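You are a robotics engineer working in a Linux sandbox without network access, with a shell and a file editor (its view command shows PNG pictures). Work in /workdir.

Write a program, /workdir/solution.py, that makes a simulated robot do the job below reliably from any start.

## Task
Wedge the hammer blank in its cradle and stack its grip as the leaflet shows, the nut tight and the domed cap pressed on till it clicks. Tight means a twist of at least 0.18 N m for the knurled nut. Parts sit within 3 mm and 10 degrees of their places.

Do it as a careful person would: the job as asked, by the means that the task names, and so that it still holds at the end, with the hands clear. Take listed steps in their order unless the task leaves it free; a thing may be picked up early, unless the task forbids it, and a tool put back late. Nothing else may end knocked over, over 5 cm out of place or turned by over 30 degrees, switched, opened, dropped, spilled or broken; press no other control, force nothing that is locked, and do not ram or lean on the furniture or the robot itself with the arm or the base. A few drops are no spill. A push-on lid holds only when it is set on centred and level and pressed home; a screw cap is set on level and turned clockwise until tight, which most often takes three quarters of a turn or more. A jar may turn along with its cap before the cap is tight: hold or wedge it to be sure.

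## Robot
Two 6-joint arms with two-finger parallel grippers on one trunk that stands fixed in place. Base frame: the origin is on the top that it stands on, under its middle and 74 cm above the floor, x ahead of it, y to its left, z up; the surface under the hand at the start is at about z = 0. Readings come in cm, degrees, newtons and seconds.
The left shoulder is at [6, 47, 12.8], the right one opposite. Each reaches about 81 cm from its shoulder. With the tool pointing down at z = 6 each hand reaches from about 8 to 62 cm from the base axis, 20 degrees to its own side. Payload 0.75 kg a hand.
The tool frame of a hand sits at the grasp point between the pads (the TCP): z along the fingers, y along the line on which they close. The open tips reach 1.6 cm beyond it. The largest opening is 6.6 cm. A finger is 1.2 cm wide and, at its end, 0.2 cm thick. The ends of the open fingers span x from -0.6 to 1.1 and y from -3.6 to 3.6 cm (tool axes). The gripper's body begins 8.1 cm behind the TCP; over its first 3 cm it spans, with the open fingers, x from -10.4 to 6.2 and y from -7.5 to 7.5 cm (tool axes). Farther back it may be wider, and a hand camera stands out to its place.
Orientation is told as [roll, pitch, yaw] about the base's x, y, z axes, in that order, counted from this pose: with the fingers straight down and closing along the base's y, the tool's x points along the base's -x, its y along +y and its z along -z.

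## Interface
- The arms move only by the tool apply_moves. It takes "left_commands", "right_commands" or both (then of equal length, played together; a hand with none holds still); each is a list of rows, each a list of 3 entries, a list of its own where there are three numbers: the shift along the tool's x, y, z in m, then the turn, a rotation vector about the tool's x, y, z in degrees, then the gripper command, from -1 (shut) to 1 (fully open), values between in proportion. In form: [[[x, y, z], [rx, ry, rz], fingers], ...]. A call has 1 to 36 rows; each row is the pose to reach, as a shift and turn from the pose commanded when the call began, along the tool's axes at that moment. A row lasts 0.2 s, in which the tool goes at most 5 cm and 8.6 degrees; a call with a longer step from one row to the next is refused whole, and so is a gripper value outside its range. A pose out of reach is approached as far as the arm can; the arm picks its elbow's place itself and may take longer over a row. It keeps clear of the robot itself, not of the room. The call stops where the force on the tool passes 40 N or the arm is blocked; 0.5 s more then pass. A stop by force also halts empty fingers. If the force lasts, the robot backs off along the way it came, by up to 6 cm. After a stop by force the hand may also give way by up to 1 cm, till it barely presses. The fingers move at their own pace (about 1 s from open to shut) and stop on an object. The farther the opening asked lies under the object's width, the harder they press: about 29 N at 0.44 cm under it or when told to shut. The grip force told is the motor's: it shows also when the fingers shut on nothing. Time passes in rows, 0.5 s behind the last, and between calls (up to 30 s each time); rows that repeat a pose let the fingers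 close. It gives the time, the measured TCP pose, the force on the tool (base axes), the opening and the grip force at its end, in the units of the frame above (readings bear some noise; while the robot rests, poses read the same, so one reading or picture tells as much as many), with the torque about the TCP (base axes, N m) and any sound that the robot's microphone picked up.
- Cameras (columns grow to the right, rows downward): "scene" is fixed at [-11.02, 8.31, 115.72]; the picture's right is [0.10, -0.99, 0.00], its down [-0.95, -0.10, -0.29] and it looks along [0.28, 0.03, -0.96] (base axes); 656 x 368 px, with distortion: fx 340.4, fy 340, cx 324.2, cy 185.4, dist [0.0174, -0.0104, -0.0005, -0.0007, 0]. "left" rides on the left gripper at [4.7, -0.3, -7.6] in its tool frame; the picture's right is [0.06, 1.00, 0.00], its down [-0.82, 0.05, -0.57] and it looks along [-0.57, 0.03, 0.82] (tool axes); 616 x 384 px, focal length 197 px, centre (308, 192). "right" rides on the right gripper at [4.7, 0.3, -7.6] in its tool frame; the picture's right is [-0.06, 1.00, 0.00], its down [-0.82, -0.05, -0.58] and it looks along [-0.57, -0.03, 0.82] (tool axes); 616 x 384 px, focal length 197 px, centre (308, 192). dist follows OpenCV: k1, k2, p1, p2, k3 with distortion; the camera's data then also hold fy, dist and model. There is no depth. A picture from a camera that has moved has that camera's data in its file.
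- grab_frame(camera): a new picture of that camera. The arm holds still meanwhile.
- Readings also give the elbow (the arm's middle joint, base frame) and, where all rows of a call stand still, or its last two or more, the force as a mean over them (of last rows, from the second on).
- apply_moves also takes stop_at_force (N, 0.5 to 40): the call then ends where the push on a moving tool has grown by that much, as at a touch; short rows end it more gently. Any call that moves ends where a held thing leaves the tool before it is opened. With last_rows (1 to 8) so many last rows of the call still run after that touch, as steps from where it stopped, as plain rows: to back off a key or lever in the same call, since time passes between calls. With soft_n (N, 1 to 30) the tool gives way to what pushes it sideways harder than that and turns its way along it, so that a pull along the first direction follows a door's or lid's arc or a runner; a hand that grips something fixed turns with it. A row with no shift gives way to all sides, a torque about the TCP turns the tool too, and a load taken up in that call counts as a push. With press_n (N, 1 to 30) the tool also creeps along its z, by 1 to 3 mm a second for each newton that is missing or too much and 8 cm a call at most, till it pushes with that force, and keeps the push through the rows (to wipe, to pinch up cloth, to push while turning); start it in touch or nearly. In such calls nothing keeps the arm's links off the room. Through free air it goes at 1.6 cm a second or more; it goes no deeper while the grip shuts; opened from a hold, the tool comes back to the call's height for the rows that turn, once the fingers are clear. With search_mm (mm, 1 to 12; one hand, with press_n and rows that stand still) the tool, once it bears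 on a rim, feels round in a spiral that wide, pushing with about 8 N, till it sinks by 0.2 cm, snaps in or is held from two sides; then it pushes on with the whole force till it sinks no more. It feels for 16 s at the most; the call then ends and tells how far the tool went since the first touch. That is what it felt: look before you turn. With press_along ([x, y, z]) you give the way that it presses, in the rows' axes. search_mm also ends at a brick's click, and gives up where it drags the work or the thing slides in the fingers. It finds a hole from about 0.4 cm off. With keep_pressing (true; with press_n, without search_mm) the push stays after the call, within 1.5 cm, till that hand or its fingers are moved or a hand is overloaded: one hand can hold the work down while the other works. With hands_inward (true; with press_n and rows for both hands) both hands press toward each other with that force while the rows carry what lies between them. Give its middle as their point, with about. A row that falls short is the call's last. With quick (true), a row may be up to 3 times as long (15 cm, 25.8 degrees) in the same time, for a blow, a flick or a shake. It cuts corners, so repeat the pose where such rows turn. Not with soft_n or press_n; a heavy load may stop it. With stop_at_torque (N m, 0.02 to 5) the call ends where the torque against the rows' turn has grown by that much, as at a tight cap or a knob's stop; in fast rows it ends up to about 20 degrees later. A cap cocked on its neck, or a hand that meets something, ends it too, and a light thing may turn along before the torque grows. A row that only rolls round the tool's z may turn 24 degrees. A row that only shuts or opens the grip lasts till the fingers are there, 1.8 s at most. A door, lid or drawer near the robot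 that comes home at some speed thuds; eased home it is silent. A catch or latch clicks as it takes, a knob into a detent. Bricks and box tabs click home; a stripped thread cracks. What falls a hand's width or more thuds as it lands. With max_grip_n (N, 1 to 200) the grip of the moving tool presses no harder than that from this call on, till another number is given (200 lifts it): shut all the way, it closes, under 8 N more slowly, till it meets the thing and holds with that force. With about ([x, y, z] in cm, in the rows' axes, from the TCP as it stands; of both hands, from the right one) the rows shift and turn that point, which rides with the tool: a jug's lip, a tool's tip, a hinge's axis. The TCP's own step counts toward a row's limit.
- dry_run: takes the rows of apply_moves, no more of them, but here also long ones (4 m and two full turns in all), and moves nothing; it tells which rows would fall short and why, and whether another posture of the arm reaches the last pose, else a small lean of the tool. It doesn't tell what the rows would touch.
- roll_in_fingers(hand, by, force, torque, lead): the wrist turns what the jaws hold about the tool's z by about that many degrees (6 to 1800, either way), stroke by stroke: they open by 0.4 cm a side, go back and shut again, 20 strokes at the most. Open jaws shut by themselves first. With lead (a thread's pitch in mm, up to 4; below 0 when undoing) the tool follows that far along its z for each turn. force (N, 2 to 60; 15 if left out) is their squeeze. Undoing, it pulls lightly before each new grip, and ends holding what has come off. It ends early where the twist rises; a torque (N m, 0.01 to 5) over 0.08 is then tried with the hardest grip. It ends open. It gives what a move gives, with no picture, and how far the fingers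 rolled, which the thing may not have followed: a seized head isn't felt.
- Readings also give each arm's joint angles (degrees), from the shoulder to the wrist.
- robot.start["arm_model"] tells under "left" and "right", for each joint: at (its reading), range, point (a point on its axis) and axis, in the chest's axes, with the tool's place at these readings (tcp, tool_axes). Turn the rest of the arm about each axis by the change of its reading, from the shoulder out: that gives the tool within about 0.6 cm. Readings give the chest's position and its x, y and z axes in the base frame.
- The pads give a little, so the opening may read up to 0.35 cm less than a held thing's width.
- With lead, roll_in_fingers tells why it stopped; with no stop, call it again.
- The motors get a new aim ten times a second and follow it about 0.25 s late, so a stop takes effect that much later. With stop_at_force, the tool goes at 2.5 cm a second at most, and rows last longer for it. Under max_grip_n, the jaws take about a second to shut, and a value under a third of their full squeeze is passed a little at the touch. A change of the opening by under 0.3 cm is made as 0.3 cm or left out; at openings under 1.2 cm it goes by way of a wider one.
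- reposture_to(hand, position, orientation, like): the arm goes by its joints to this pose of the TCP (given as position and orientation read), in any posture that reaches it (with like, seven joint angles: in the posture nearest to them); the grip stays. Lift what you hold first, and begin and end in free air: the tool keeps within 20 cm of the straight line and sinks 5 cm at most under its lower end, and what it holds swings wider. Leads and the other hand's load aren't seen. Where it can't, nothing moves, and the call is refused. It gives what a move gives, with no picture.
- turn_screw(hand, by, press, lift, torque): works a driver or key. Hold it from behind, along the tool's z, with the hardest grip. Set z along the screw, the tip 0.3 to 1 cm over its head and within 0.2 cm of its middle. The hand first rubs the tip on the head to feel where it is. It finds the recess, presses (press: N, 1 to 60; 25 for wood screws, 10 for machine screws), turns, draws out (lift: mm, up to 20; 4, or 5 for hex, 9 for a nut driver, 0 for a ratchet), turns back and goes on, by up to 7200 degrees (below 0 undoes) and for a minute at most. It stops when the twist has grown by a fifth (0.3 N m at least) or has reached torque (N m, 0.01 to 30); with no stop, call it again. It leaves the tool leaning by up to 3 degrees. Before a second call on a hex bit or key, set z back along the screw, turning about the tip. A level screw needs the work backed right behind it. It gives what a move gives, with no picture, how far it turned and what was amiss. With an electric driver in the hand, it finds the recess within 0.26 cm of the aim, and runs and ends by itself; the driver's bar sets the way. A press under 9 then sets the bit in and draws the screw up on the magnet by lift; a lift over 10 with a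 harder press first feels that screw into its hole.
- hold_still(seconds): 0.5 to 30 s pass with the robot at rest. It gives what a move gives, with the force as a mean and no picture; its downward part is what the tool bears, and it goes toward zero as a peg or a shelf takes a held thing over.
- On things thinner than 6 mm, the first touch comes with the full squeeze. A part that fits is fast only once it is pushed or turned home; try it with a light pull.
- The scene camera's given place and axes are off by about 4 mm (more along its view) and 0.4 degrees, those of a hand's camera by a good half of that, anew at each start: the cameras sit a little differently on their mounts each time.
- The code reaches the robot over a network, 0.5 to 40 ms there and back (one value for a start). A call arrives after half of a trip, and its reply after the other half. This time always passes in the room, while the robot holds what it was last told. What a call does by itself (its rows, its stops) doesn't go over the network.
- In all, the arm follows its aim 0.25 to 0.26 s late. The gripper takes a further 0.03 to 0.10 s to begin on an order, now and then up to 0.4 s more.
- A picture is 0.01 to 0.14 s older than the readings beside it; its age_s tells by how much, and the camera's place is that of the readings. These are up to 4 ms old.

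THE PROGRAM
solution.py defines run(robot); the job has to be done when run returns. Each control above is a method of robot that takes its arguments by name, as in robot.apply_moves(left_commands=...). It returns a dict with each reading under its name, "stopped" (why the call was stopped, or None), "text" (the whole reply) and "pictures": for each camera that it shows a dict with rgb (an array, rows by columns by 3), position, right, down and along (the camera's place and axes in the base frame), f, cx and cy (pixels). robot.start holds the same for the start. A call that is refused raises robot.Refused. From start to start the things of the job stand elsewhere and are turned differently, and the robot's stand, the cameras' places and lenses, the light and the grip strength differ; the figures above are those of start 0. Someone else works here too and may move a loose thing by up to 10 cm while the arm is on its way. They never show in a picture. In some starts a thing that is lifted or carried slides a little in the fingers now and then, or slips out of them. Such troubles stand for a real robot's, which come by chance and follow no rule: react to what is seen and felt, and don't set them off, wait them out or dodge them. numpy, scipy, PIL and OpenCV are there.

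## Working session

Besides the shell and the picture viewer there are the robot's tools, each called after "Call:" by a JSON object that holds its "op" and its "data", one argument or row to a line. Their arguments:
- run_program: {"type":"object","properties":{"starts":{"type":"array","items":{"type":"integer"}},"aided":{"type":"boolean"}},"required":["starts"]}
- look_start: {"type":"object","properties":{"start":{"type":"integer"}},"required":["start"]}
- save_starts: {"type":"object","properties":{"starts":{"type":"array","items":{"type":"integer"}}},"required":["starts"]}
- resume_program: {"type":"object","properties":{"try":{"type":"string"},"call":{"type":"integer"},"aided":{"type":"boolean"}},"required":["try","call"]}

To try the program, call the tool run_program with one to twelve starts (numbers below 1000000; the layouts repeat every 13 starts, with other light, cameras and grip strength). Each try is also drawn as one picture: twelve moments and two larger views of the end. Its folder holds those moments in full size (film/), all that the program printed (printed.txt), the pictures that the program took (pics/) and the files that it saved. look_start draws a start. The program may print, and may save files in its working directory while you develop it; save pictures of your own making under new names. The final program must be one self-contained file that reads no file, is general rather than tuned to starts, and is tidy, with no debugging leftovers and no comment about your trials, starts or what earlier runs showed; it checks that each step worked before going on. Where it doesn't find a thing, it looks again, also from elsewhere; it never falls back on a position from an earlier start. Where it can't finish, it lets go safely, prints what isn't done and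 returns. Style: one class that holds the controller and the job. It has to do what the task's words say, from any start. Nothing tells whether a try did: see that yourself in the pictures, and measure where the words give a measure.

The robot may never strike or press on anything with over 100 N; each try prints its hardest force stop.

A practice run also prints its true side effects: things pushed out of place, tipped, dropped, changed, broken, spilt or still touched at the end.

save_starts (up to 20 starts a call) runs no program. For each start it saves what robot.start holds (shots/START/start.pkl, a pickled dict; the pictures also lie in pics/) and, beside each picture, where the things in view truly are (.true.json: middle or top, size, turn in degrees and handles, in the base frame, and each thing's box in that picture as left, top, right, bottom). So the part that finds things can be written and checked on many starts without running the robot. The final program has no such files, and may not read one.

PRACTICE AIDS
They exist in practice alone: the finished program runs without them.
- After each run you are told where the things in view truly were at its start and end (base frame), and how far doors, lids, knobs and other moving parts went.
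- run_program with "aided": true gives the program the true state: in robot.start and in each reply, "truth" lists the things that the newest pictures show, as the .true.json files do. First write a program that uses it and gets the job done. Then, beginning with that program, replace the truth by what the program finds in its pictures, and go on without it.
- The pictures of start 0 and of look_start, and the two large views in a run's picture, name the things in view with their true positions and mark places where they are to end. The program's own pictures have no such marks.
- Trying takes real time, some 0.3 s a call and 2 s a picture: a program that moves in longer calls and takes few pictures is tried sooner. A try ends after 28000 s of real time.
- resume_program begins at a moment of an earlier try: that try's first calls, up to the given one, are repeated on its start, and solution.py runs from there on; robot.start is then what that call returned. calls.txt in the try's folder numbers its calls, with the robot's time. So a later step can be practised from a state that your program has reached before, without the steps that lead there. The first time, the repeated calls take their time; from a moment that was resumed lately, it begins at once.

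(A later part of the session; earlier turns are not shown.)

```bash
cd /workdir && sed -n 800,1180p tmp/final_view.py
```

```text
            if stage in (0, 1, 3):
                points, directions = self.visible_edges(view, thing, seen)
                if len(points) < 12:
                    return None
            if stage == 0:
                seen = seen @ nudge(self.rough_fit(view, points, directions, seen, spread))
                continue
            where, normal, slopes = edge_lines(seen, view.lens, points, directions)
            gap, strength = nearest_edges(view, where, normal, reach)
            trust = np.clip(strength - 0.4, 0, 1)
            trust *= min(1, 40 / (trust.sum() + 1e-9)) / 0.45 ** 2
            moved, step = offset(expected, seen), np.zeros(6)
            for _ in range(4):
                w = trust / (1 + ((gap - slopes @ step) / (0.25 * reach)) ** 2)
                sharpness = weight + slopes.T @ (slopes * w[:, None])
                step = np.linalg.solve(sharpness, slopes.T @ (w * gap) - weight @ moved)
            seen = seen @ nudge(step)
        moved = offset(expected, seen)
        return SimpleNamespace(seen=seen, moved=moved, spread=np.linalg.inv(sharpness), match=agreement(gap - slopes @ step, strength),
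                               count=len(points), surprise=moved @ weight @ moved)

    def expectation(self, view, thing):
        """A thing's pose in the camera, its slope with respect to the filter's state, and its covariance."""
        expected, errors = self.seen_pose(view, thing), self.errors[view.hand]
        slope = np.zeros((6, len(self.covariance)))
        slope[:, thing.slot:thing.slot + 6] = np.eye(6)
        for k, step in enumerate(np.eye(18) * 1e-4):
            slope[:, 18 * HANDS.index(view.hand) + k] = offset(expected, self.seen_pose(view, thing, errors + step)) / 1e-4
        ray = thing.model.middle - inverse(expected)[:3, 3]
        spread = slope @ self.covariance @ slope.T + np.diag(doubt(0.01, 0.01, 0.01, 0.1, 0.1, 0.1) ** 2)
        spread[:3, :3] += 0.001 ** 2 * (ray @ ray) * np.eye(3) + (0.03 / thing.model.size.max()) ** 2 * np.outer(ray, ray)
        return expected, slope, spread

    def observe(self, view, thing, least=0.5):
        """Correct the filter by a thing's edges; False where the picture does not show it as expected."""
        if apply(self.seen_pose(view, thing), thing.model.middle)[2] < 3:
            return False
        expected, slope, spread = self.expectation(view, thing)
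        found = self.fit(view, thing, expected, spread)
        if found is None or found.match < least or found.surprise > 30:
            return False
        gain = self.covariance @ slope.T @ np.linalg.inv(spread)
        self.correct(gain @ found.moved)
        self.covariance -= gain @ (spread - found.spread) @ gain.T
        self.covariance = (self.covariance + self.covariance.T) / 2
        return True

    def follow(self, view, thing):
        """Observe a thing that may have slid in the fingers or been nudged."""
        expected, _, spread = self.expectation(view, thing)
        near = self.fit(view, thing, expected, spread)
        if near is None or near.match < 0.75:
            root = np.diag(JAM if thing.kind == "wedge" and thing.placed else KNOCK)
            root = carried_over(shifted(thing.pose, (0, 0, -1))) * SLIDE if thing.holder else root
            fits = [self.fit(view, thing, expected, spread + root @ root.T) for _ in range(4)]
            far = max(filter(None, fits), key=lambda fit: (fit.match - 0.3) * fit.count, default=None)
            if far is not None and far.match > max(0.55, 0 if near is None else near.match + 0.1):
                thing.pose = thing.pose @ nudge(far.moved)
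                self.covariance[thing.slot:thing.slot + 6, thing.slot:thing.slot + 6] += root @ root.T / 16
        return self.observe(view, thing, 0.5 if thing.kind != "blank" else 0.33 if thing.placed else 0.4)

    def correct(self, change):
        for k, hand in enumerate(HANDS):
            self.errors[hand] = self.errors[hand] + change[18 * k:18 * k + 18]
        for other in self.things:
            other.pose = other.pose @ nudge(change[other.slot:other.slot + 6])


    # ------------------------------------------------------------ finding things

    def bench_map(self, view):
        """The view laid out on the bench: where it is tinted, darkened, lit or wood-red against the bare bench near by."""
        camera = self.camera(view)
        inside = apply(inverse(camera).astype(np.float32), np.dstack([MAP_X, MAP_Y, np.full_like(MAP_X, 0.5)]))
        where, reach = project(view.lens.astype(np.float32), inside), np.linalg.norm(inside, axis=2)
        sight = ((inside[..., 2] > 2) & (reach < 2.2 * camera[2, 3]) & ON_BENCH) * (30 / reach) ** 2
        bench = SimpleNamespace(view=view, where=np.clip(where, -1, 2000).round().astype(np.int16), sight=sight.astype(np.float16))
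        tone = tones(view, where)
        shown = self.map_weight(bench) > 0
        usual = np.percentile(tone[shown & (MAP_X < 32)][:, 0], 35)
        bare = (shown & (abs(tone[..., 0] - usual) < 0.12)).astype(np.float32)
        small = cv2.resize(np.dstack([tone * bare[..., None], bare]), None, fx=0.25, fy=0.25, interpolation=cv2.INTER_AREA)
        small = cv2.GaussianBlur(small, (0, 0), 3.5) + 1e-3 * small.mean((0, 1)) / small[..., 3].mean()
        tint, _, light = np.moveaxis(tone - cv2.resize(small[..., :3] / small[..., 3:], MAP_SHAPE[::-1]), 2, 0)
        marks = [(tint - 0.08) / 0.12, (-light - 0.1) / 0.3, (light - 0.1) / 0.2, (tint - 0.15) / 0.15]
        bench.marks = (255 * np.clip(marks, 0, 1)).astype(np.uint8)
        return bench

    def map_weight(self, bench):
        """How well a view shows each cell of the bench: not at all where the robot or a known thing is in the way."""
        view = bench.view
        to_camera = inverse(self.camera(view))
        bodies = [(inverse(self.camera_on_tool(view.hand)), view.fingers), (to_camera, STAND)]
        bodies += [(to_camera @ self.where(thing), thing.model.solids) for thing in self.things]
        clear = np.zeros(view.image.shape[:2], np.uint8)
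        clear[2:-2, 2:-2] = 1
        for seen, parts in bodies:
            for part in parts:
                points = apply(seen, np.r_[part.corners, along_edges(part.frame, np.full(len(part.frame), 6))[0]])
                if (points[:, 2] > 1).any():
                    cv2.fillConvexPoly(clear, cv2.convexHull(project(view.lens, points[points[:, 2] > 1]).astype(np.int32)), 0)
        return (pixels(cv2.erode(clear, np.ones((7, 7))), bench.where) > 0) * bench.sight.astype(np.float32)

    def merged(self, maps):
        """How surely each cell of the bench is tinted, darkened or lit by something not known yet, and each map's weight."""
        weights = np.array([self.map_weight(bench) for bench in maps])
        marks = sum(bench.marks[:3] * weight for bench, weight in zip(maps, weights)) / 255
        return *marks / (weights.sum(0) + 0.02), weights

    def guess(self, view, kind, T, spread):
        """How well a kind of thing fits the picture near a pose, and the pose at which it does; the filter stays as it is."""
        camera = self.camera(view)
        found = self.fit(view, Thing(kind, T), inverse(camera) @ T, np.diag(spread ** 2))
        return (0, T) if found is None else (found.match, camera @ found.seen)

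    def find_fingers(self, views):
        """Find how a camera sits on its hand by the open fingers, which alone stay sharp in the mean of its views."""
        view = SimpleNamespace(**dict(vars(views[0]), image=np.mean([view.image for view in views], axis=0), fingers=[]))
        jaws = self.add_thing("jaws", np.eye(4), np.zeros(6))
        jaws.holder = view.hand
        any(self.observe(view, jaws, least) for least in (0.85, 0.85, 0.8, 0.75, 0.7, 0.65, 0.6))
        self.forget(jaws)

    def find_cradle(self, view):
        """Find the cradle in a view of an arm that is not calibrated yet."""
        cradle, known, self.things = self.the("cradle"), self.things, []
        bench, camera = self.bench_map(view), self.camera(view)
        shown = self.map_weight(bench) > 0
        wood, bare = bench.marks[3] / 255 * shown, (bench.marks[0] < 85) * shown
        merit, T = best_rectangle(wood, bare, 13.5, 8.2, (MAP_X < 32) & (abs(MAP_Y) < 25), np.arange(0, 180, 6) * DEG)
        T[:2, 3] += (camera[:2, 3] - T[:2, 3]) * 0.9 / camera[2, 3]
        spread = np.diag(doubt(0.5, 0.5, 0.8, 3, 3, 3) ** 2)
        fits = [self.fit(view, Thing("cradle", T), inverse(camera) @ T @ pose(yaw=yaw) @ pose((0, -0.8, 0)), spread)
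                for yaw in (0, np.pi) * 4]
        self.things = known
        found = max((fit for fit in fits if fit), key=lambda fit: fit.match, default=None)
        if merit < 0.6 or found is None or found.match < 0.5:
            return False
        cradle = cradle or self.add_thing("cradle", level(camera @ found.seen), lying(4, 8))
        for _ in range(3):
            expected, slope, spread = self.expectation(view, cradle)
            self.correct(self.covariance @ slope.T @ np.linalg.solve(spread + found.spread, offset(expected, found.seen)))
        self.covariance -= self.covariance @ slope.T @ np.linalg.solve(spread + 4 * found.spread, slope @ self.covariance)
        return True

    def find_card(self, kind, maps):
        """Find a card by its front foot."""
        tinted, _, _, weights = self.merged(maps)
        merit, T = best_rectangle(tinted, (1 - tinted) * (weights.sum(0) > 0), 6, SHAPES[kind].size[1], MAP_X > 20,
                                  np.arange(-45, 46, 1.5) * DEG, back=0)
        if merit > 0.6:
            self.add_thing(kind, T @ pose((-3, 0, 0)), lying(0.5, 2))

    def find_blank(self, maps):
        """Find the blank: in the cradle, or by its head on the bench, where after a setback it may lie on its side."""
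        def fitted(view, T, wide):
            flat = doubt(wide, wide, 0.2, 0.6, 0.6, 2 + 2.5 * wide) if T[2, 2] > 0.9 else doubt(wide, 0.2, wide, 1.5, 2 + 2.5 * wide, 0.6)
            return self.guess(view, "blank", T, flat)

        def merit(T, views):
            return np.median([fitted(view, T, 0.4)[0] for view in views])

        views, seat = [bench.view for bench in maps], self.seat("blank")
        found = [(merit(seat, views), seat, views)]
        rests = [np.eye(4)] + [pose(yaw=yaw) @ fall for yaw in (0, np.pi) for fall in falls("blank") if self.setbacks]
        tinted, dark, _, weights = self.merged(maps)
        covered, allowed = tinted * (0.5 + 0.5 * dark), ON_BENCH
        while len(found) < 5 and found[-1][0] < 0.6:
            _, start = best_rectangle(covered, (1 - covered) * (weights.sum(0) > 0), 8.5, 2.8, allowed, np.arange(0, 180, 5) * DEG)
            around = np.hypot(MAP_X - start[0, 3], MAP_Y - start[1, 3]) < 4
            views, allowed = self.best_views(maps, weights, around, 5), allowed & ~around
            poses = [level(fitted(view, start @ pose(yaw=yaw * DEG) @ rest, 0.8)[1] @ inverse(rest)) @ rest
                     for rest, yaw, view in product(rests, (0, -8, 8), views[:3])]
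            found.append(best_of((merit(T, views), T, views) for T in poses))
        match, T, views = best_of(found)
        if match > 0.5:
            self.take_on("blank", T, views, T is seat)

    def find_lean(self, views):
        """Find out whether the seated blank has been pushed aslant."""
        base = self.the("blank")

        def fits(T, spread):
            found = ((view, self.fit(view, base, inverse(self.camera(view)) @ T, np.diag(spread ** 2))) for view in views)
            return [(fit.match * fit.count, self.camera(view) @ fit.seen) for view, fit in found if fit]

        def merit(T):
            return sum(agreeing for agreeing, _ in fits(T, askew(0.05, 0.3)))

        wide = sorted(fits(base.pose, doubt(0.1, 0.1, 0.2, 3, 3, 1)), key=lambda fit: -fit[0])[:5]
        best, T = best_of([(1.1 * merit(base.pose), base.pose), *((merit(T), T) for _, T in wide)])
        if T is not base.pose:
            self.put(base, T, askew(0.1, 1))
            for view in views:
                self.observe(view, base, 0.55)

    def take_on(self, kind, T, views, placed):
        """Add a thing that was found in some views."""
        spread = lying(0.3, 2 if kind == "blank" else 10) if upright(T) else askew(0.2, 4)
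        thing = self.add_thing(kind, T, doubt(0.07, 0.07, 0.2, 0.5, 0.5, 2) if placed else spread)
        thing.placed = placed
        for view in views:
            self.observe(view, thing, 0.55)

    @staticmethod
    def best_views(maps, weights, cells, count):
        sight = np.percentile(weights[:, cells], 25, axis=1) + 0.3 * weights[:, cells].mean(1)
        return [maps[k].view for k in np.argsort(-sight)[:count] if sight[k] >= 0.25 * sight.max()]

    def appraise(self, view, kind, T, spread):
        """How well the edges and tones of a kind of small part suit the picture near a pose, and the pose at which they do."""
        match, T = self.guess(view, kind, T, spread)
        length, width, height = SHAPES[kind].size
        to_camera = inverse(self.camera(view))
        seen, foot = to_camera @ T, apply(T, SHAPES[kind].middle) * (1, 1, 0)
        span = length + (18 if aloft(kind, T) else 3)       # of a circle on the bench round it
        outline = project(view.lens, apply(seen, SHAPES[kind].corners))
        outline = outline[cv2.convexHull(outline.astype(np.float32), returnPoints=False)[:, 0]]
        face, rim, around = (tones(view, where[None])[0] for where in (
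            project(view.lens, apply(seen, oval(0.65 * length, 0.65 * width, (0.5 + 0.4 * T[2, 2]) * height, 16))),
            1.35 * outline - 0.35 * outline.mean(0), project(view.lens, apply(to_camera, foot + oval(span, span, 0, 24)))))
        face, around = np.median(face, 0), np.median(around, 0)
        if aloft(kind, T):
            spill = 0.43 + np.clip(2 - np.linalg.norm((rim - face) / TONE_DOUBT, axis=1), 0, 1).mean()
        else:
            spill = np.clip((rim[:, 0] - around[0] - 0.08) / 0.12, 0, 1).mean()
        ends = ends_agreement(view, seen) - ends_agreement(view, flipped(kind, seen)) if kind == "wedge" and T[2, 2] < 0.5 else 0
        return 10 * match + 3 * ends + tone_merit(kind, face - around) - 3 * spill, T

    def rate_upright(self, views, place, kind):
        """How well a kind of small part that stands upright suits what the views show at a place, and its pose there."""
        turns = np.arange(0, 180, 30) * DEG
        if kind in ROUND:
            starts, spread = [pose(place + about_z(2 * turn) @ (0.5, 0, 0)) for turn in turns], 0.2
        else:
            starts, spread = [pose(place, yaw=turn) for turn in turns], 0.35
        T = level(best_of(self.appraise(views[0], kind, T, doubt(spread, spread, 0.08, 0.5, 0.5, 10)) for T in starts)[1])
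        T = raised(T, place[2])
        return np.mean([best_of(self.appraise(view, kind, T, doubt(wide, wide, 0.08, 0.5, 0.5, 6))
                                for wide in (0.07, 0.2))[0] for view in views]), T

    def rate_fallen(self, views, place, kind, fall):
        """The same for a part that has fallen; the views in turn refine the best poses that the first one gives."""
        def refined(T):
            for view in [*views[1:], views[0]]:
                T = best_of(self.appraise(view, kind, T, askew(wide, 20 * wide)) for wide in (0.1, 0.25))[1]
            sunk = max(place[2] - 0.1 - apply(T, SHAPES[kind].corners)[:, 2].min(), 0)
            return np.mean([self.appraise(view, kind, T, askew(0.1, 1.5))[0] for view in views]) - 0.7 - 5 * sunk, T

        spread = askew(0.35, 12 if fall[2, 2] > 0.9 else 6)
        guesses = [self.appraise(views[0], kind, pose(place, yaw=yaw * DEG) @ fall, spread) for yaw in range(0, 360, 15)]
        return best_of(refined(T) for _, T in sorted(guesses, key=lambda guess: -guess[0])[:4])

    def rate(self, views, place):
        """For each kind of small part, its merit and its pose at a place on the bench. The one in hand may have fallen."""
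        rated = [self.rate_upright(views, place, kind) for kind in KINDS]
        if self.todo[0] in KINDS and self.setbacks:
            kind, k = self.todo[0], KINDS.index(self.todo[0])
            rated[k] = best_of([rated[k], *(self.rate_fallen(views, place, kind, fall) for fall in falls(kind))])
        return np.array([merit for merit, _ in rated]), [T for _, T in rated]

    def rate_seat(self, kind, maps):
        """How well the next part suits what the views show where it belongs, as when it slipped from the fingers there."""
        seat, merits = raised(self.seat(kind), THREAD / 2 * (kind == "nut")), []
        for bench in maps:
            if apply(inverse(self.camera(bench.view)), seat[:3, 3])[2] > 8:
                merits.append((self.appraise(bench.view, kind, seat, doubt(0.1, 0.1, 0.2, 0.5, 0.5, 4))[0], bench.view))
        best = sorted(merits, key=lambda pair: -pair[0])[:4]
        merit = np.mean([merit for merit, _ in best])
        return np.where(np.array(KINDS) == kind, merit, 0), [seat] * len(KINDS), [view for _, view in best]

    def rate_cradle(self, kind, maps):
        """How well the next part suits what the views show anywhere on top of the cradle, where it may have fallen."""
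        def first_look(place):
            part = Thing(kind, pose(place + (0, 0, 0.3)))
            shown = [len(self.visible_edges(bench.view, part, self.seen_pose(bench.view, part))[0]) for bench in maps]
            views = [maps[k].view for k in np.argsort(shown)[:-4:-1]]
            return sum(self.appraise(view, kind, part.pose, doubt(0.45, 0.45, 0.2, 5, 5, 30))[0] for view in views), place, views

        def close_look(_, place, views):
            rated = [self.rate_upright(views, place, kind), *(self.rate_fallen(views, place, kind, fall) for fall in falls(kind))]
            return best_of((merit + 5 * min(self.bench_room(None, apply(T, SHAPES[kind].cloud)).min() + 0.2, 0), T, views) for merit, T in rated)

        places = apply(self.the("cradle").pose, list(product(np.linspace(-5.1, 5.1, 8), np.linspace(-2.1, 3.7, 5), [RIM_Z])))
        guesses = sorted(map(first_look, places[self.bench_room(None, places + (0, 0, 1)) > 0]), key=lambda guess: -guess[0])[:3]
        merit, T, views = best_of(close_look(*guess) for guess in guesses)
        return np.where(np.array(KINDS) == kind, merit, 0), [T] * len(KINDS), views

    def find_small(self, maps):
        """Find small parts: round spots that stand out from the bench are shared out among the missing kinds."""
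        wanted = [kind for kind in self.missing() if kind != "blank"]
        if not wanted:
            return
        tinted, dark, lit, weights = self.merged(maps)
        covers = (tinted, np.maximum(tinted, dark), np.maximum(tinted, lit))
        spots = np.max([spottiness(cover, size) for cover in covers for size in (0.8, 1.4)], axis=0) * (MAP_X < 42)
        seated = wanted[0] == self.todo[0]
        ratings = [self.rate_seat(wanted[0], maps)] if seated else []
        ratings += [self.rate_cradle(wanted[0], maps)] if seated and self.setbacks else []
        while spots.max() > 0.06 and len(ratings) < len(wanted) + 9:
            cell = np.unravel_index(spots.argmax(), MAP_SHAPE)
            place = np.array([MAP_X[cell], MAP_Y[cell], 0])
            around = np.hypot(MAP_X - place[0], MAP_Y - place[1]) < 2.9
            views = self.best_views(maps, weights, around, 3)
            ratings.append((*self.rate(views, place), views))
            spots[around] = 0
        least = LEAST_MERIT - 0.5 * np.clip(self.setbacks - 1, 0, 3) * (np.array(wanted) == self.todo[0])
        table = [[merits[KINDS.index(kind)] for merits, _, _ in ratings] + [bar] * len(wanted) for kind, bar in zip(wanted, least)]
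        for row, column in zip(*linear_sum_assignment(table, maximize=True)):
            if column < len(ratings):
                _, poses, views = ratings[column]
                self.take_on(wanted[row], poses[KINDS.index(wanted[row])], views, seated and column == 0)

    def survey(self):
        """Look the bench over and find the parts that are still to be fitted; look from elsewhere too if one is missing."""
        views = list(self.close_views)
        for hand in sorted(HANDS, key=lambda hand: SIDE[hand] * self.tool(hand)[1, 3]):
            self.withdraw(hand)
            self.travel(hand, HOME[hand])
            self.set_jaws(hand, OPEN)
            views.append(self.look(hand))
        for viewpoints in ROUNDS:
            for hand in HANDS[::-1]:
                for x, y, z, yaw, tilt in viewpoints:
                    self.travel(hand, aim((x, y * SIDE[hand], z), yaw * SIDE[hand], tilt))
                    views.append(self.look(hand))
                    if hand in self.calibrated:
                        self.observe(views[-1], self.the("cradle"), 0.4)
                    elif self.find_cradle(views[-1]):
                        self.calibrated.add(hand)
                self.find_fingers(views[-len(viewpoints):])
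                self.travel(hand, HOME[hand])
            if len(self.calibrated) == 2 and self.find_parts([self.bench_map(view) for view in views]):
                return
        if len(self.calibrated) < 2:
            raise Setback("the cradle was not found")

    def find_parts(self, maps):
        """Start afresh with all the parts that are not fitted yet; True if each was found."""
        for thing in [thing for thing in self.things if thing.kind in self.todo]:
            self.forget(thing)
        for kind in CARDS:
            if self.the(kind) is None:
                self.find_card(kind, maps)
        if "blank" in self.todo:
            self.find_blank(maps)
        else:
            self.find_lean([bench.view for bench in maps])
        for _ in range(2):
            self.find_small(maps)
        return not self.missing()

    def missing(self):
        """The parts that are still to be fitted and have not been found."""
        return list((Counter(self.todo) - Counter(thing.kind for thing in self.things)).elements())

    # ------------------------------------------------------------ clearance

    def arm_balls(self, hand, postures):
        """The tool poses, and balls that cover the arm's links."""
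        T, (crank, elbow, wrist) = forward(hand, postures + self.errors[hand][:6])
        links = [a + (b - a) * share for a, b, shares in ((SHOULDER[hand], crank, (0.4, 0.6, 0.8, 1)),
                                                          (elbow, wrist, np.linspace(0, 1, 7))) for share in shares]
        return self.base_error(hand, self.errors[hand]) @ T, np.stack(links, 1)

    def room(self, hand, postures, opening, load=None, ignore=None, alone=False):
        """The spare clearance of arm, hand and load at each posture, up to 3 cm; below zero where it must not go.

        Alone means that the other arm will have gone home by then.
        """
        postures = np.atleast_2d(postures)
        T, balls = self.arm_balls(hand, postures)
        finger = FINGER.cloud + [0, opening / 2, 0]
        gripper = np.r_[BODY.cloud, finger, finger * [1, -1, 1]]
        carried = np.zeros((0, 3)) if load is None else apply(load.pose, load.model.cloud)
        points = np.concatenate([balls, apply(T, np.r_[gripper, carried])], 1)
        pad = np.repeat([4.5, 0.5, 0, 0], [balls.shape[1], len(BODY.cloud), 2 * len(finger), len(carried)])

        x, y, z = np.moveaxis(points, 2, 0)
        foot = np.maximum(np.hypot(x - SHOULDER[hand][0], y - SHOULDER[hand][1]) - 10.5, z - 3)
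        fixed = np.min([z + 0.1, foot, from_post(points), 59.5 - abs(y), np.maximum(43 - x, np.minimum(z - 11, 54 - x))], axis=0)
```

```bash
cd /workdir && sed -n 1180,1570p tmp/final_view.py
```

```text
        fixed = np.min([z + 0.1, foot, from_post(points), 59.5 - abs(y), np.maximum(43 - x, np.minimum(z - 11, 54 - x))], axis=0)
        spare = np.minimum((fixed - pad).min(1), from_own_arm(hand, postures, gripper).min(1) - 0.6).clip(None, 3)

        other = HANDS[hand == "left"]
        U, others = self.arm_balls(other, (backward(other, HOME[other]) if alone else self.joints(other))[None])
        others = np.r_[others[0], apply(U[0], [(0, 0, -2), (0, 0, -14), (-6, 0, -10), (0, 4, -8), (0, -4, -8)])]
        spare = np.minimum(spare, (np.linalg.norm(points[:, ::3, None] - others, axis=3).min(2) - pad[::3]).min(1) - 8)

        for thing in self.things:
            if thing.holder is not None or thing is ignore:
                continue
            model, to_thing = thing.model, inverse(thing.pose)
            margin = 0.6 if thing.kind in CARDS else 0.05 if thing.placed else 0.2
            inside = apply(to_thing, points)
            near = (abs(inside - model.middle) - model.size / 2).max(2) - pad < 3 + margin
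            if near.any():
                gap = np.full(near.shape, 9.0)
                gap[near] = depth_in(model.solids, inside[near])
                spare = np.minimum(spare, (gap - pad).min(1) - margin)
                if thing.kind == "blank":
                    tang = (apply(thing.pose, model.cloud) - T[:, None, :3, 3]) @ T[:, :3, :3]
                    spare = np.minimum(spare, depth_in(BODY.solids, tang).min(1) - 0.5)
                    tang[..., 1] = abs(tang[..., 1]) - opening / 2
                    spare = np.minimum(spare, depth_in(FINGER.solids, tang).min(1) - margin)
        return spare

    def held(self, hand):
        return next((thing for thing in self.things if thing.holder == hand), None)

    def stages(self, hand, start, end, stride):
        """Postures from one to another, so close that no part of the hand goes farther than the stride between two."""
        T = forward(hand, np.linspace(start, end, 9))[0]
        way = np.linalg.norm(np.diff(apply(T, [(0, 0, 5), (-8, 0, -9), (0, 7, -9), (0, -7, -9)]), axis=0), axis=2).max() * 8
        return np.linspace(start, end, int(way / stride) + 2)

    def route(self, hand, goal):
        """Postures to pass on a clear way to the goal, or None. Only near its ends may the way be tight, if that can be helped."""
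        start, load = self.joints(hand), self.held(hand)
        opening = max(self.opening(hand), self.jaws[hand])
        tight = np.clip(self.room(hand, np.array([start, goal]), opening, load), [-2.5, -0.6], 0.6)
        if joint_slack(goal).min() < -5 * DEG:
            return None

        def roomy(postures, spare):
            return list(postures[(self.room(hand, postures, opening, load) > spare) & (joint_slack(postures).min(1) > 0)])

        @cache
        def leeway(a, b):
            way = self.stages(hand, nodes[a], nodes[b], 1.5)
            places = forward(hand, np.r_[[start, goal], way])[0][:, :3, 3]
            enough = np.min([tight[k] - 0.15 + 0.2 * np.linalg.norm(places[2:] - places[k], axis=1) for k in (0, 1)], axis=0)
            spare = self.room(hand, way, opening, load)
            return spare[spare < enough].min(initial=3)

        def ways_off(posture):
            T = self.tool(hand, posture)
            home = (SHOULDER[hand] - T[:3, 3]) * [1, 1, 0]
            home /= np.linalg.norm(home)
            shifts = [np.array([0, 0, up]) + back for back in (0, -6 * T[:3, 2], 7 * home, 14 * home) for up in (0, 4, 9, 15, 21)]
            return roomy(np.array([self.posture(hand, shifted(T, shift)) for shift in shifts[1:]]), 0.6)

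        nodes = [start, goal]
        if leeway(0, 1) >= 1.5:
            return [goal]
        nodes += ways_off(start) + ways_off(goal) + [self.posture(hand, HOME[hand])]
        aloft = [np.r_[waist, nodes[-1][1:3], posture[3:]] for waist in (nodes[-1][0], start[0], goal[0]) for posture in (start, goal)]
        nodes += roomy(np.array(aloft), 1.5)
        for wanted in (1.5, 1.5, 1.5, 1.1, 0.8, 0.8, 0.5):
            way = shortest_way(np.array(nodes) * [50, 45, 35, 15, 20, 8], leeway, wanted)
            if way:
                return [nodes[k] for k in way[1:]]
            extra = np.array(nodes)[self.random.integers(len(nodes), size=60)] + self.random.normal(0, 12 * DEG, (60, 6))
            nodes += roomy(extra, 1.5)[:12]
        return None

    # ------------------------------------------------------------ moving

    def guess_command(self, hand):
        """Work out the pose that the arm aims at from where it rests, when that is not known from its rows."""
        self.command[hand] = forward(hand, self.joints(hand) + SAG)[0]
        self.lead[hand] = np.array([SAG - PLAY, SAG + PLAY])

    def rows(self, hand, aims):
        steps = [offset(self.command[hand], T) for T in aims]
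        return {hand + "_commands": [[(step[:3] / 100).tolist(), (step[3:] / DEG).tolist(), 2 * self.jaws[hand] / OPEN - 1] for step in steps]}

    def send(self, hand, aims, **options):
        """Play commanded poses as rows; False where a stop that was asked for ended them."""
        shortfalls = 0
        while aims:
            batch, aims = aims[:36], aims[36:]
            try:
                self.reply = self.robot.apply_moves(**self.rows(hand, batch), **options)
            except self.robot.Refused as refusal:
                self.guess_command(hand)
                raise Setback(f"a move of the {hand} arm was refused ({refusal})") from refusal
            self.command[hand], stop = batch[-1], self.reply["stopped"]
            self.clicked |= self.todo == ["cap"] and any(sound in str(self.reply.get("heard")) for sound in ("snap", "click"))
            if stop:
                self.command[hand], self.lead[hand] = self.read_pose(hand), np.array([SAG - PLAY, SAG + PLAY])
                if "left the tool" in stop and self.held(hand) is None:
                    gaps = [np.linalg.norm(offset(self.command[hand], T) * (1, 1, 1, 20, 20, 20)) for T in batch]
                    aims = [] if options else batch[np.argmin(gaps) + 1:] + aims
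                elif "by the amount asked" in stop:
                    return False
                else:
                    raise Setback(f"the {hand} arm was {stop}")
            elif short := re.search(r"out of reach.*?row (\d+)", self.reply["text"]):
                self.guess_command(hand)
                aims, shortfalls = batch[int(short[1]):] + aims, shortfalls + 1
                if not aims or shortfalls > 3:
                    raise Setback(f"the {hand} arm does not reach its aim")
        return True

    def drive(self, hand, postures, free=True, **options):
        """Lead the arm through postures, aiming ahead of each joint by as much as friction holds it back.

        In free air, what a joint misses at the end teaches how far to aim ahead next time.
        """
        start, lead = self.joints(hand), self.lead[hand]
        centre, half = lead.mean(0), (lead[1] - lead[0]) / 2
        direction, mark, aims = np.zeros(6), start, []
        for posture in postures:
            moves = abs(posture - mark) > 0.012 * DEG
            direction, mark = np.where(moves, np.sign(posture - mark), direction), np.where(moves, posture, mark)
            aims.append(posture + centre + direction * half)
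        aims += [aims[-1], postures[-1] + centre]
        finished = self.send(hand, list(forward(hand, np.array(aims))[0]), **options)
        if free and finished:
            missed = (postures[-1] - self.joints(hand)) * abs(direction)
            if abs(postures[-1] - start).max() > 3 * DEG:
                lead += missed
            else:
                stuck = abs(self.joints(hand) - start) < 0.3 * abs(postures[-1] - start)
                lead += (np.array([[-1], [1]]) == direction) * (missed + stuck * direction * 0.15 * PLAY)
            half = np.clip((lead[1] - lead[0]) / 2, 0.4 * PLAY, 2 * PLAY)
            self.lead[hand] = lead.mean(0) + np.array([-half, half])
        return finished

    def pass_through(self, hand, way):
        """Go from posture to posture, more slowly with the heavy blank."""
        load, postures = self.held(hand), []
        pace = 0.6 if load is not None and load.kind == "blank" else 1
        self.came[hand] = [self.joints(hand), *way]
        for start, end in zip(self.came[hand], way):
            fine = forward(hand, np.linspace(start, end, 9))[0]
            steps = np.array([offset(A, B) for A, B in zip(fine, fine[1:])])
            rows = 8 / pace * max(np.linalg.norm(steps[:, :3], axis=1).max() / 3.3, np.linalg.norm(steps[:, 3:], axis=1).max() / (6 * DEG))
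            postures += list(start + np.outer(eased(rows), end - start))
        self.drive(hand, postures)
        if np.linalg.norm(self.tool(hand)[:3, 3] - self.tool(hand, way[-1])[:3, 3]) > 2.5:
            self.guess_command(hand)
            raise Setback(f"the {hand} arm fell short of its aim")

    def retrace(self, hand):
        """Go back the way the hand came, till there is room around it."""
        way = [self.joints(hand), *self.came[hand][::-1]]
        for leg in range(1, len(way)):
            stages = self.stages(hand, way[leg - 1], way[leg], 1.5)
            roomy = self.room(hand, stages, self.opening(hand), self.held(hand)) > 1.5
            if roomy.any():
                return self.pass_through(hand, [*way[1:leg], stages[roomy.argmax()]])

    def travel(self, hand, T):
        """Bring the tool to a pose by a clear way."""
        way = self.route(hand, self.posture(hand, T))
        if way is None:
            self.retrace(hand)
            way = self.route(hand, self.posture(hand, T))
        if way is None:
            raise Setback(f"the {hand} arm has no clear way")
        self.pass_through(hand, way)

    def way_in(self, hand, T, distance):
        """A way to so far behind a tool pose that the robot itself finds clear up to that pose, or None."""
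        way = self.route(hand, self.posture(hand, backed(T, distance)))
        if way is None:
            return None
        marks = [self.joints(hand), *way, self.posture(hand, raised(T, -0.2))]
        postures = np.concatenate([np.linspace(a, b, 36 // len(marks) + 1)[1:] for a, b in zip(marks, marks[1:])])
        try:
            return None if "short" in self.robot.dry_run(**self.rows(hand, forward(hand, postures)[0]))["text"] else way
        except self.robot.Refused:
            return way

    def slide(self, hand, *poses, stride=1.0, free=True, **options):
        """Bring the tool through poses along straight lines, by at most the stride in a row."""
        postures = []
        for start, end in zip((self.tool(hand),) + poses, poses):
            step = offset(start, end)
            rows = max(np.linalg.norm(step[:3]) / stride, np.linalg.norm(step[3:]) / (4 * DEG))
            postures += [self.posture(hand, between(start, end, share)) for share in eased(rows)]
        return self.drive(hand, postures, free, **options)

    def withdraw(self, hand):
        """Lift the hand straight up, as far as it can go toward the height at which it passes over everything."""
        T, load = self.tool(hand), self.held(hand)
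        heights = np.arange(0, max(HOME[hand][2, 3] - 2 - T[2, 3], 0) + 0.5)
        postures = np.array([self.posture(hand, raised(T, height)) for height in heights])
        spare, slack = self.room(hand, postures, self.opening(hand), load), joint_slack(postures).min(1)
        height = np.argmin([*((spare > min(spare[0], 0) - 0.5) & (slack > min(slack[0], 0) - 2 * DEG)), False]) - 1
        if height > 0:
            self.slide(hand, raised(T, height), stride=2)

    def settle(self, hand, T, tolerance, point=(0, 0, 1), tries=8):
        """Correct the tool's pose in free air till a point that rides with it is within a tolerance ahead, sideways and up."""
        along = about_z(heading(T))
        for attempt in range(tries + 1):
            now = self.tool(hand)
            miss = (apply(T, point) - apply(now, point)) @ along
            if (abs(miss) < tolerance).all() and np.linalg.norm(offset(now, T)[3:]) < 0.8 * DEG:
                return True
            if attempt < tries:
                self.slide(hand, T)
        return False

    def roll(self, hand, angle, stride=22, **options):
        """Turn the wrist's last joint to an angle, by at most the stride in a row (degrees)."""
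        turn = angle - self.joints(hand)[5] / DEG
        shares = [*eased(abs(turn) / stride), 1, 1]
        return self.send(hand, [self.command[hand] @ pose(yaw=turn * DEG * share) for share in shares], **options)

    def set_jaws(self, hand, opening):
        self.jaws[hand] = min(opening, OPEN)
        self.send(hand, [self.command[hand]] * 2)

    # ------------------------------------------------------------ choosing hand and grasp

    def seat(self, kind):
        """Where the next part belongs."""
        if kind in ("blank", "wedge"):
            return self.the("cradle").pose @ pose((0, NOTCH_Y * (kind == "wedge"), FLOOR_Z))
        return self.the("blank").pose @ pose((0, 0, stack_height(self.stack)))

    def berths(self, thing):
        """Poses in which the thing's trip may end, and how far above them it has to come down from."""
        if thing.kind in ("blank", "wedge"):
            return same_poses(thing.kind, self.seat(thing.kind)), 3.5
        height = max(stack_height(self.stack), DROP_Z)
        return same_poses(thing.kind, self.the("blank").pose @ pose((0, 0, height))), STUD_Z + 1.5 - height

    def strain(self, hand, T, rise, opening, ignore=None, off=raised):
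        """How awkward it is to come to a tool pose and go off again so far; infinite where it cannot be done."""
        postures = np.array([self.posture(hand, off(T, distance)) for distance in np.linspace(0, rise, 4)])
        slack = joint_slack(postures).min(0)
        if slack.min() < 0 or abs(np.diff(postures, axis=0)).max() > 30 * DEG:
            return np.inf
        spare = self.room(hand, postures, opening, ignore=ignore, alone=True)
        squeeze = max(-spare.min(), 0.4 - spare[-1], 0)
        if squeeze > 0.5:
            return np.inf
        failures = sum(hand == other and abs(posture - postures[0]).max() < 8 * DEG for other, posture in self.tried)
        return cramp(slack) + 0.3 * np.clip(1 - spare.min() / 0.3, 0, 1) + 0.15 * (3 - spare[-1]) + 0.4 * failures + (squeeze > 0) + 8 * squeeze

    def take_strain(self, hand, thing, T, grasp):
        tool = T @ grasp.pose
        if tool[2, 2] > -0.4:
            return np.inf
        return self.strain(hand, tool, grasp.rise, grasp.opening, thing, backed) + grasp.opening * abs(tool[2, 1])

    def ways_to_take(self, thing, starts, choice):
        """Hands and grasps that can take the thing from where it lies, with their strain."""
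        ways = []
        for hand, start, grasp in product(HANDS, starts, choice):
            strain = self.take_strain(hand, thing, start, grasp)
            if np.isfinite(strain):
                ways.append(SimpleNamespace(hand=hand, grasp=grasp, start=start, strain=strain + grasp.strain))
        return sorted(ways, key=lambda way: way.strain)

    def ways_to_fit(self, thing):
        """Hands and grasps that can bring the thing to its berth, with their strain."""
        ways, (berths, rise) = [], self.berths(thing)
        for hand, berth in product(HANDS, berths):
            for grasp in grasps(thing.kind):
                strain = self.strain(hand, berth @ grasp.pose, rise, grasp.release, thing)
                if thing.kind == "wedge":
                    strain += 2 * ((berth @ grasp.pose)[:3, 2] @ self.the("cradle").pose[:3, 1] > 0.4)    # the tang between the fingers
                elif thing.kind != "blank" and np.isfinite(strain):
                    strain += self.strain(hand, raised(berth @ pose(PEEK), rise) @ grasp.pose, 0, grasp.width, thing)
                if np.isfinite(strain):
                    ways.append(SimpleNamespace(hand=hand, grasp=grasp, berth=berth, strain=strain + grasp.strain))
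        return sorted(ways, key=lambda way: way.strain)

    def bench_room(self, thing, spots):
        """How far places on the bench are from its edges and from whatever else stands on it."""
        room = np.min([depth_in(STAND, spots), spots[:, 0] + 6, 55 - abs(spots[:, 1])], axis=0)
        for other in self.things:
            if other is not thing and other.holder is None:
                room = np.minimum(room, depth_in(other.model.solids, apply(inverse(other.pose), spots)))
        return room

    def free_spots(self, thing):
        """Places on the bench where the thing can be set down with room for the fingers, nearest the cradle first."""
        spots = np.array(list(product(np.arange(4, 29, 3.0), np.arange(-33, 34, 3.0), [0.5])))
        spots = spots[(self.bench_room(thing, spots) > min(thing.model.size[0] / 2 + 2.5, 5.5)) & (np.hypot(spots[:, 0], spots[:, 1]) > 12)]
        return spots[np.argsort(np.linalg.norm(spots - self.the("cradle").pose[:3, 3], axis=1))] * [1, 1, 0]

    def direct_trips(self, thing, fits):
        """Trips to the berth with one grasp that suits both ends, the easiest first."""
        trips = []
        for way, start in product(fits[:60], same_poses(thing.kind, thing.pose)):
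            strain = self.take_strain(way.hand, thing, start, way.grasp)
            turn = np.linalg.norm(np.subtract(*(self.posture(way.hand, T @ way.grasp.pose) for T in (start, way.berth))))
            trips.append(SimpleNamespace(hand=way.hand, grasp=way.grasp, start=start, end=way.berth, goal="berth",
                                         strain=way.strain + strain + 0.1 * turn))
        return sorted((trip for trip in trips if np.isfinite(trip.strain)), key=lambda trip: trip.strain)

    def rests(self, thing, fits):
        """Upright poses on the bench from which one grasp suits the rest of the way, each after its strain."""
        rests = []
        for way, spot, turn in product(fits[:4], self.free_spots(thing)[::2][:40], (0, -30, 30)):
            rest = pose(spot, yaw=heading(way.berth) + turn * DEG)
            strain = way.strain + self.take_strain(way.hand, thing, rest, way.grasp)
            rests += [(strain, end) for end in same_poses(thing.kind, rest)[::6 if thing.kind in ROUND else 1]]
        return sorted(rests, key=lambda rest: rest[0])[:160]

    def detours(self, thing, takes, rests):
        """Trips to the best of some poses on the bench, the easiest to begin first."""
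        for way in takes:
            strains = [strain + 0.3 * self.strain(way.hand, end @ way.grasp.pose, 4, way.grasp.release, thing) for strain, end in rests]
            if np.isfinite(min(strains, default=np.inf)):
                yield SimpleNamespace(**vars(way), end=rests[np.argmin(strains)][1], goal="bench")

    def shifts(self, thing, rests):
        """Trips that leave a fallen thing on its side, but at a spot where it can be stood up."""
        kind, moves = thing.kind, []
        takes = self.ways_to_take(thing, same_poses(kind, thing.pose), grasps(kind, "shift"))[:12]
        lifts = [(hand, grasp) for hand, grasp in product(HANDS if takes else [], grasps(kind, "stand"))
                 if any(np.isfinite(self.strain(hand, end @ grasp.pose, 4, grasp.release, thing)) for _, end in rests[:40])]
        for spot, yaw in product(self.free_spots(thing)[::3][:12], range(0, 360, 30)):
            move = pose(spot, yaw=yaw * DEG) @ to_origin(kind, thing.pose)
            if self.bench_room(thing, apply(move @ thing.pose, thing.model.cloud)).min() < 1:
                continue
            ends = [end for end in same_poses(kind, move @ thing.pose) if abs(end[2, :2]).min() < 0.13]
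            strains = [self.take_strain(hand, thing, end, grasp) for (hand, grasp), end in product(lifts, ends)]
            moves.append((min(strains, default=np.inf), move))
        moves = sorted(moves, key=lambda move: move[0])[:40]
        for way in takes:
            yield from self.detours(thing, [way], [(strain, move @ way.start) for strain, move in moves])

    def drags(self, thing):
        """Trips on which the shut fingertips draw a ring a few centimetres to where it has more room."""
        ways, trips = self.ways_to_take(thing, [thing.pose], hooks(thing))[:40], []
        for shift in about_z(np.arange(0, 360, 20) * DEG)[..., 0]:
            room = self.bench_room(thing, thing.pose[:3, 3] * (1, 1, 0) + (0, 0, 0.5) + np.outer(np.arange(DRAG + 1), shift))
            end = shifted(thing.pose, DRAG * shift)
            gain = 0.4 * min(room[-1], 6) + 3 * abs(shift @ thing.pose[:3, 2]) - 0.06 * np.hypot(end[0, 3] - 18, max(abs(end[1, 3]) - 20, 0))
            for way in ways if room.min() > min(room[0], 2) - 0.15 and room[-1] > 2 else []:
                strain = self.strain(way.hand, way.start @ way.grasp.pose, DRAG, 0, thing, lambda T, far: shifted(T, far * shift))
                trips.append(SimpleNamespace(hand=way.hand, grasp=way.grasp, start=way.start, end=end, goal="room",
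                                             strain=way.strain + strain - gain))
        return sorted((trip for trip in trips if np.isfinite(trip.strain)), key=lambda trip: trip.strain)

    def trips(self, thing):
        """The trips that bring a thing on: to its berth if that is easy, else by way of the bench, else out of a tight corner."""
        fits = self.ways_to_fit(thing)
        direct = self.direct_trips(thing, fits)
        easy = sum(trip.strain < (6 if thing.rested else 3) for trip in direct)
        yield from direct[:easy][:12]
        takes = self.ways_to_take(thing, same_poses(thing.kind, thing.pose), grasps(thing.kind, "stand"))[:40]
        roomy, rests = sum(way.strain < 3 for way in takes), self.rests(thing, fits)
        yield from self.detours(thing, takes[:roomy], rests)
        if thing.kind not in RINGS and not upright(thing.pose) and not thing.rested:
            yield from self.shifts(thing, rests)
        drags = self.drags(thing)[:12] if thing.kind in RINGS else []
        yield from merge(drags, self.detours(thing, takes[roomy:], rests), key=lambda trip: trip.strain)
        yield from direct[easy:][:12]

    def plan_trip(self, thing):
        """The first of a thing's trips to whose beginning the hand has a way."""
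        for trip in self.trips(thing):
            self.make_way(trip.hand)
            if self.jaws[trip.hand] != trip.grasp.opening:
                self.set_jaws(trip.hand, trip.grasp.opening)
            trip.way = self.way_in(trip.hand, trip.start @ trip.grasp.pose, trip.grasp.rise)
            if trip.way:
                return trip
        raise Setback(f"no grasp brings the {thing.kind} to its place")

    # ------------------------------------------------------------ taking and setting down

    def check(self, hand, thing, base=None):
        """Take a picture and correct the filter by what it shows near by.

        Tell the view, and whether it shows the thing as expected, and its counterpart too where that is not hidden.
        """
        view = self.look(hand)
        found = self.follow(view, thing)
        if base is not None and len(self.visible_edges(view, base, self.seen_pose(view, base))[0]) >= 20:
            found &= self.follow(view, base)
        eye = self.camera(view)[:3, 3]
```

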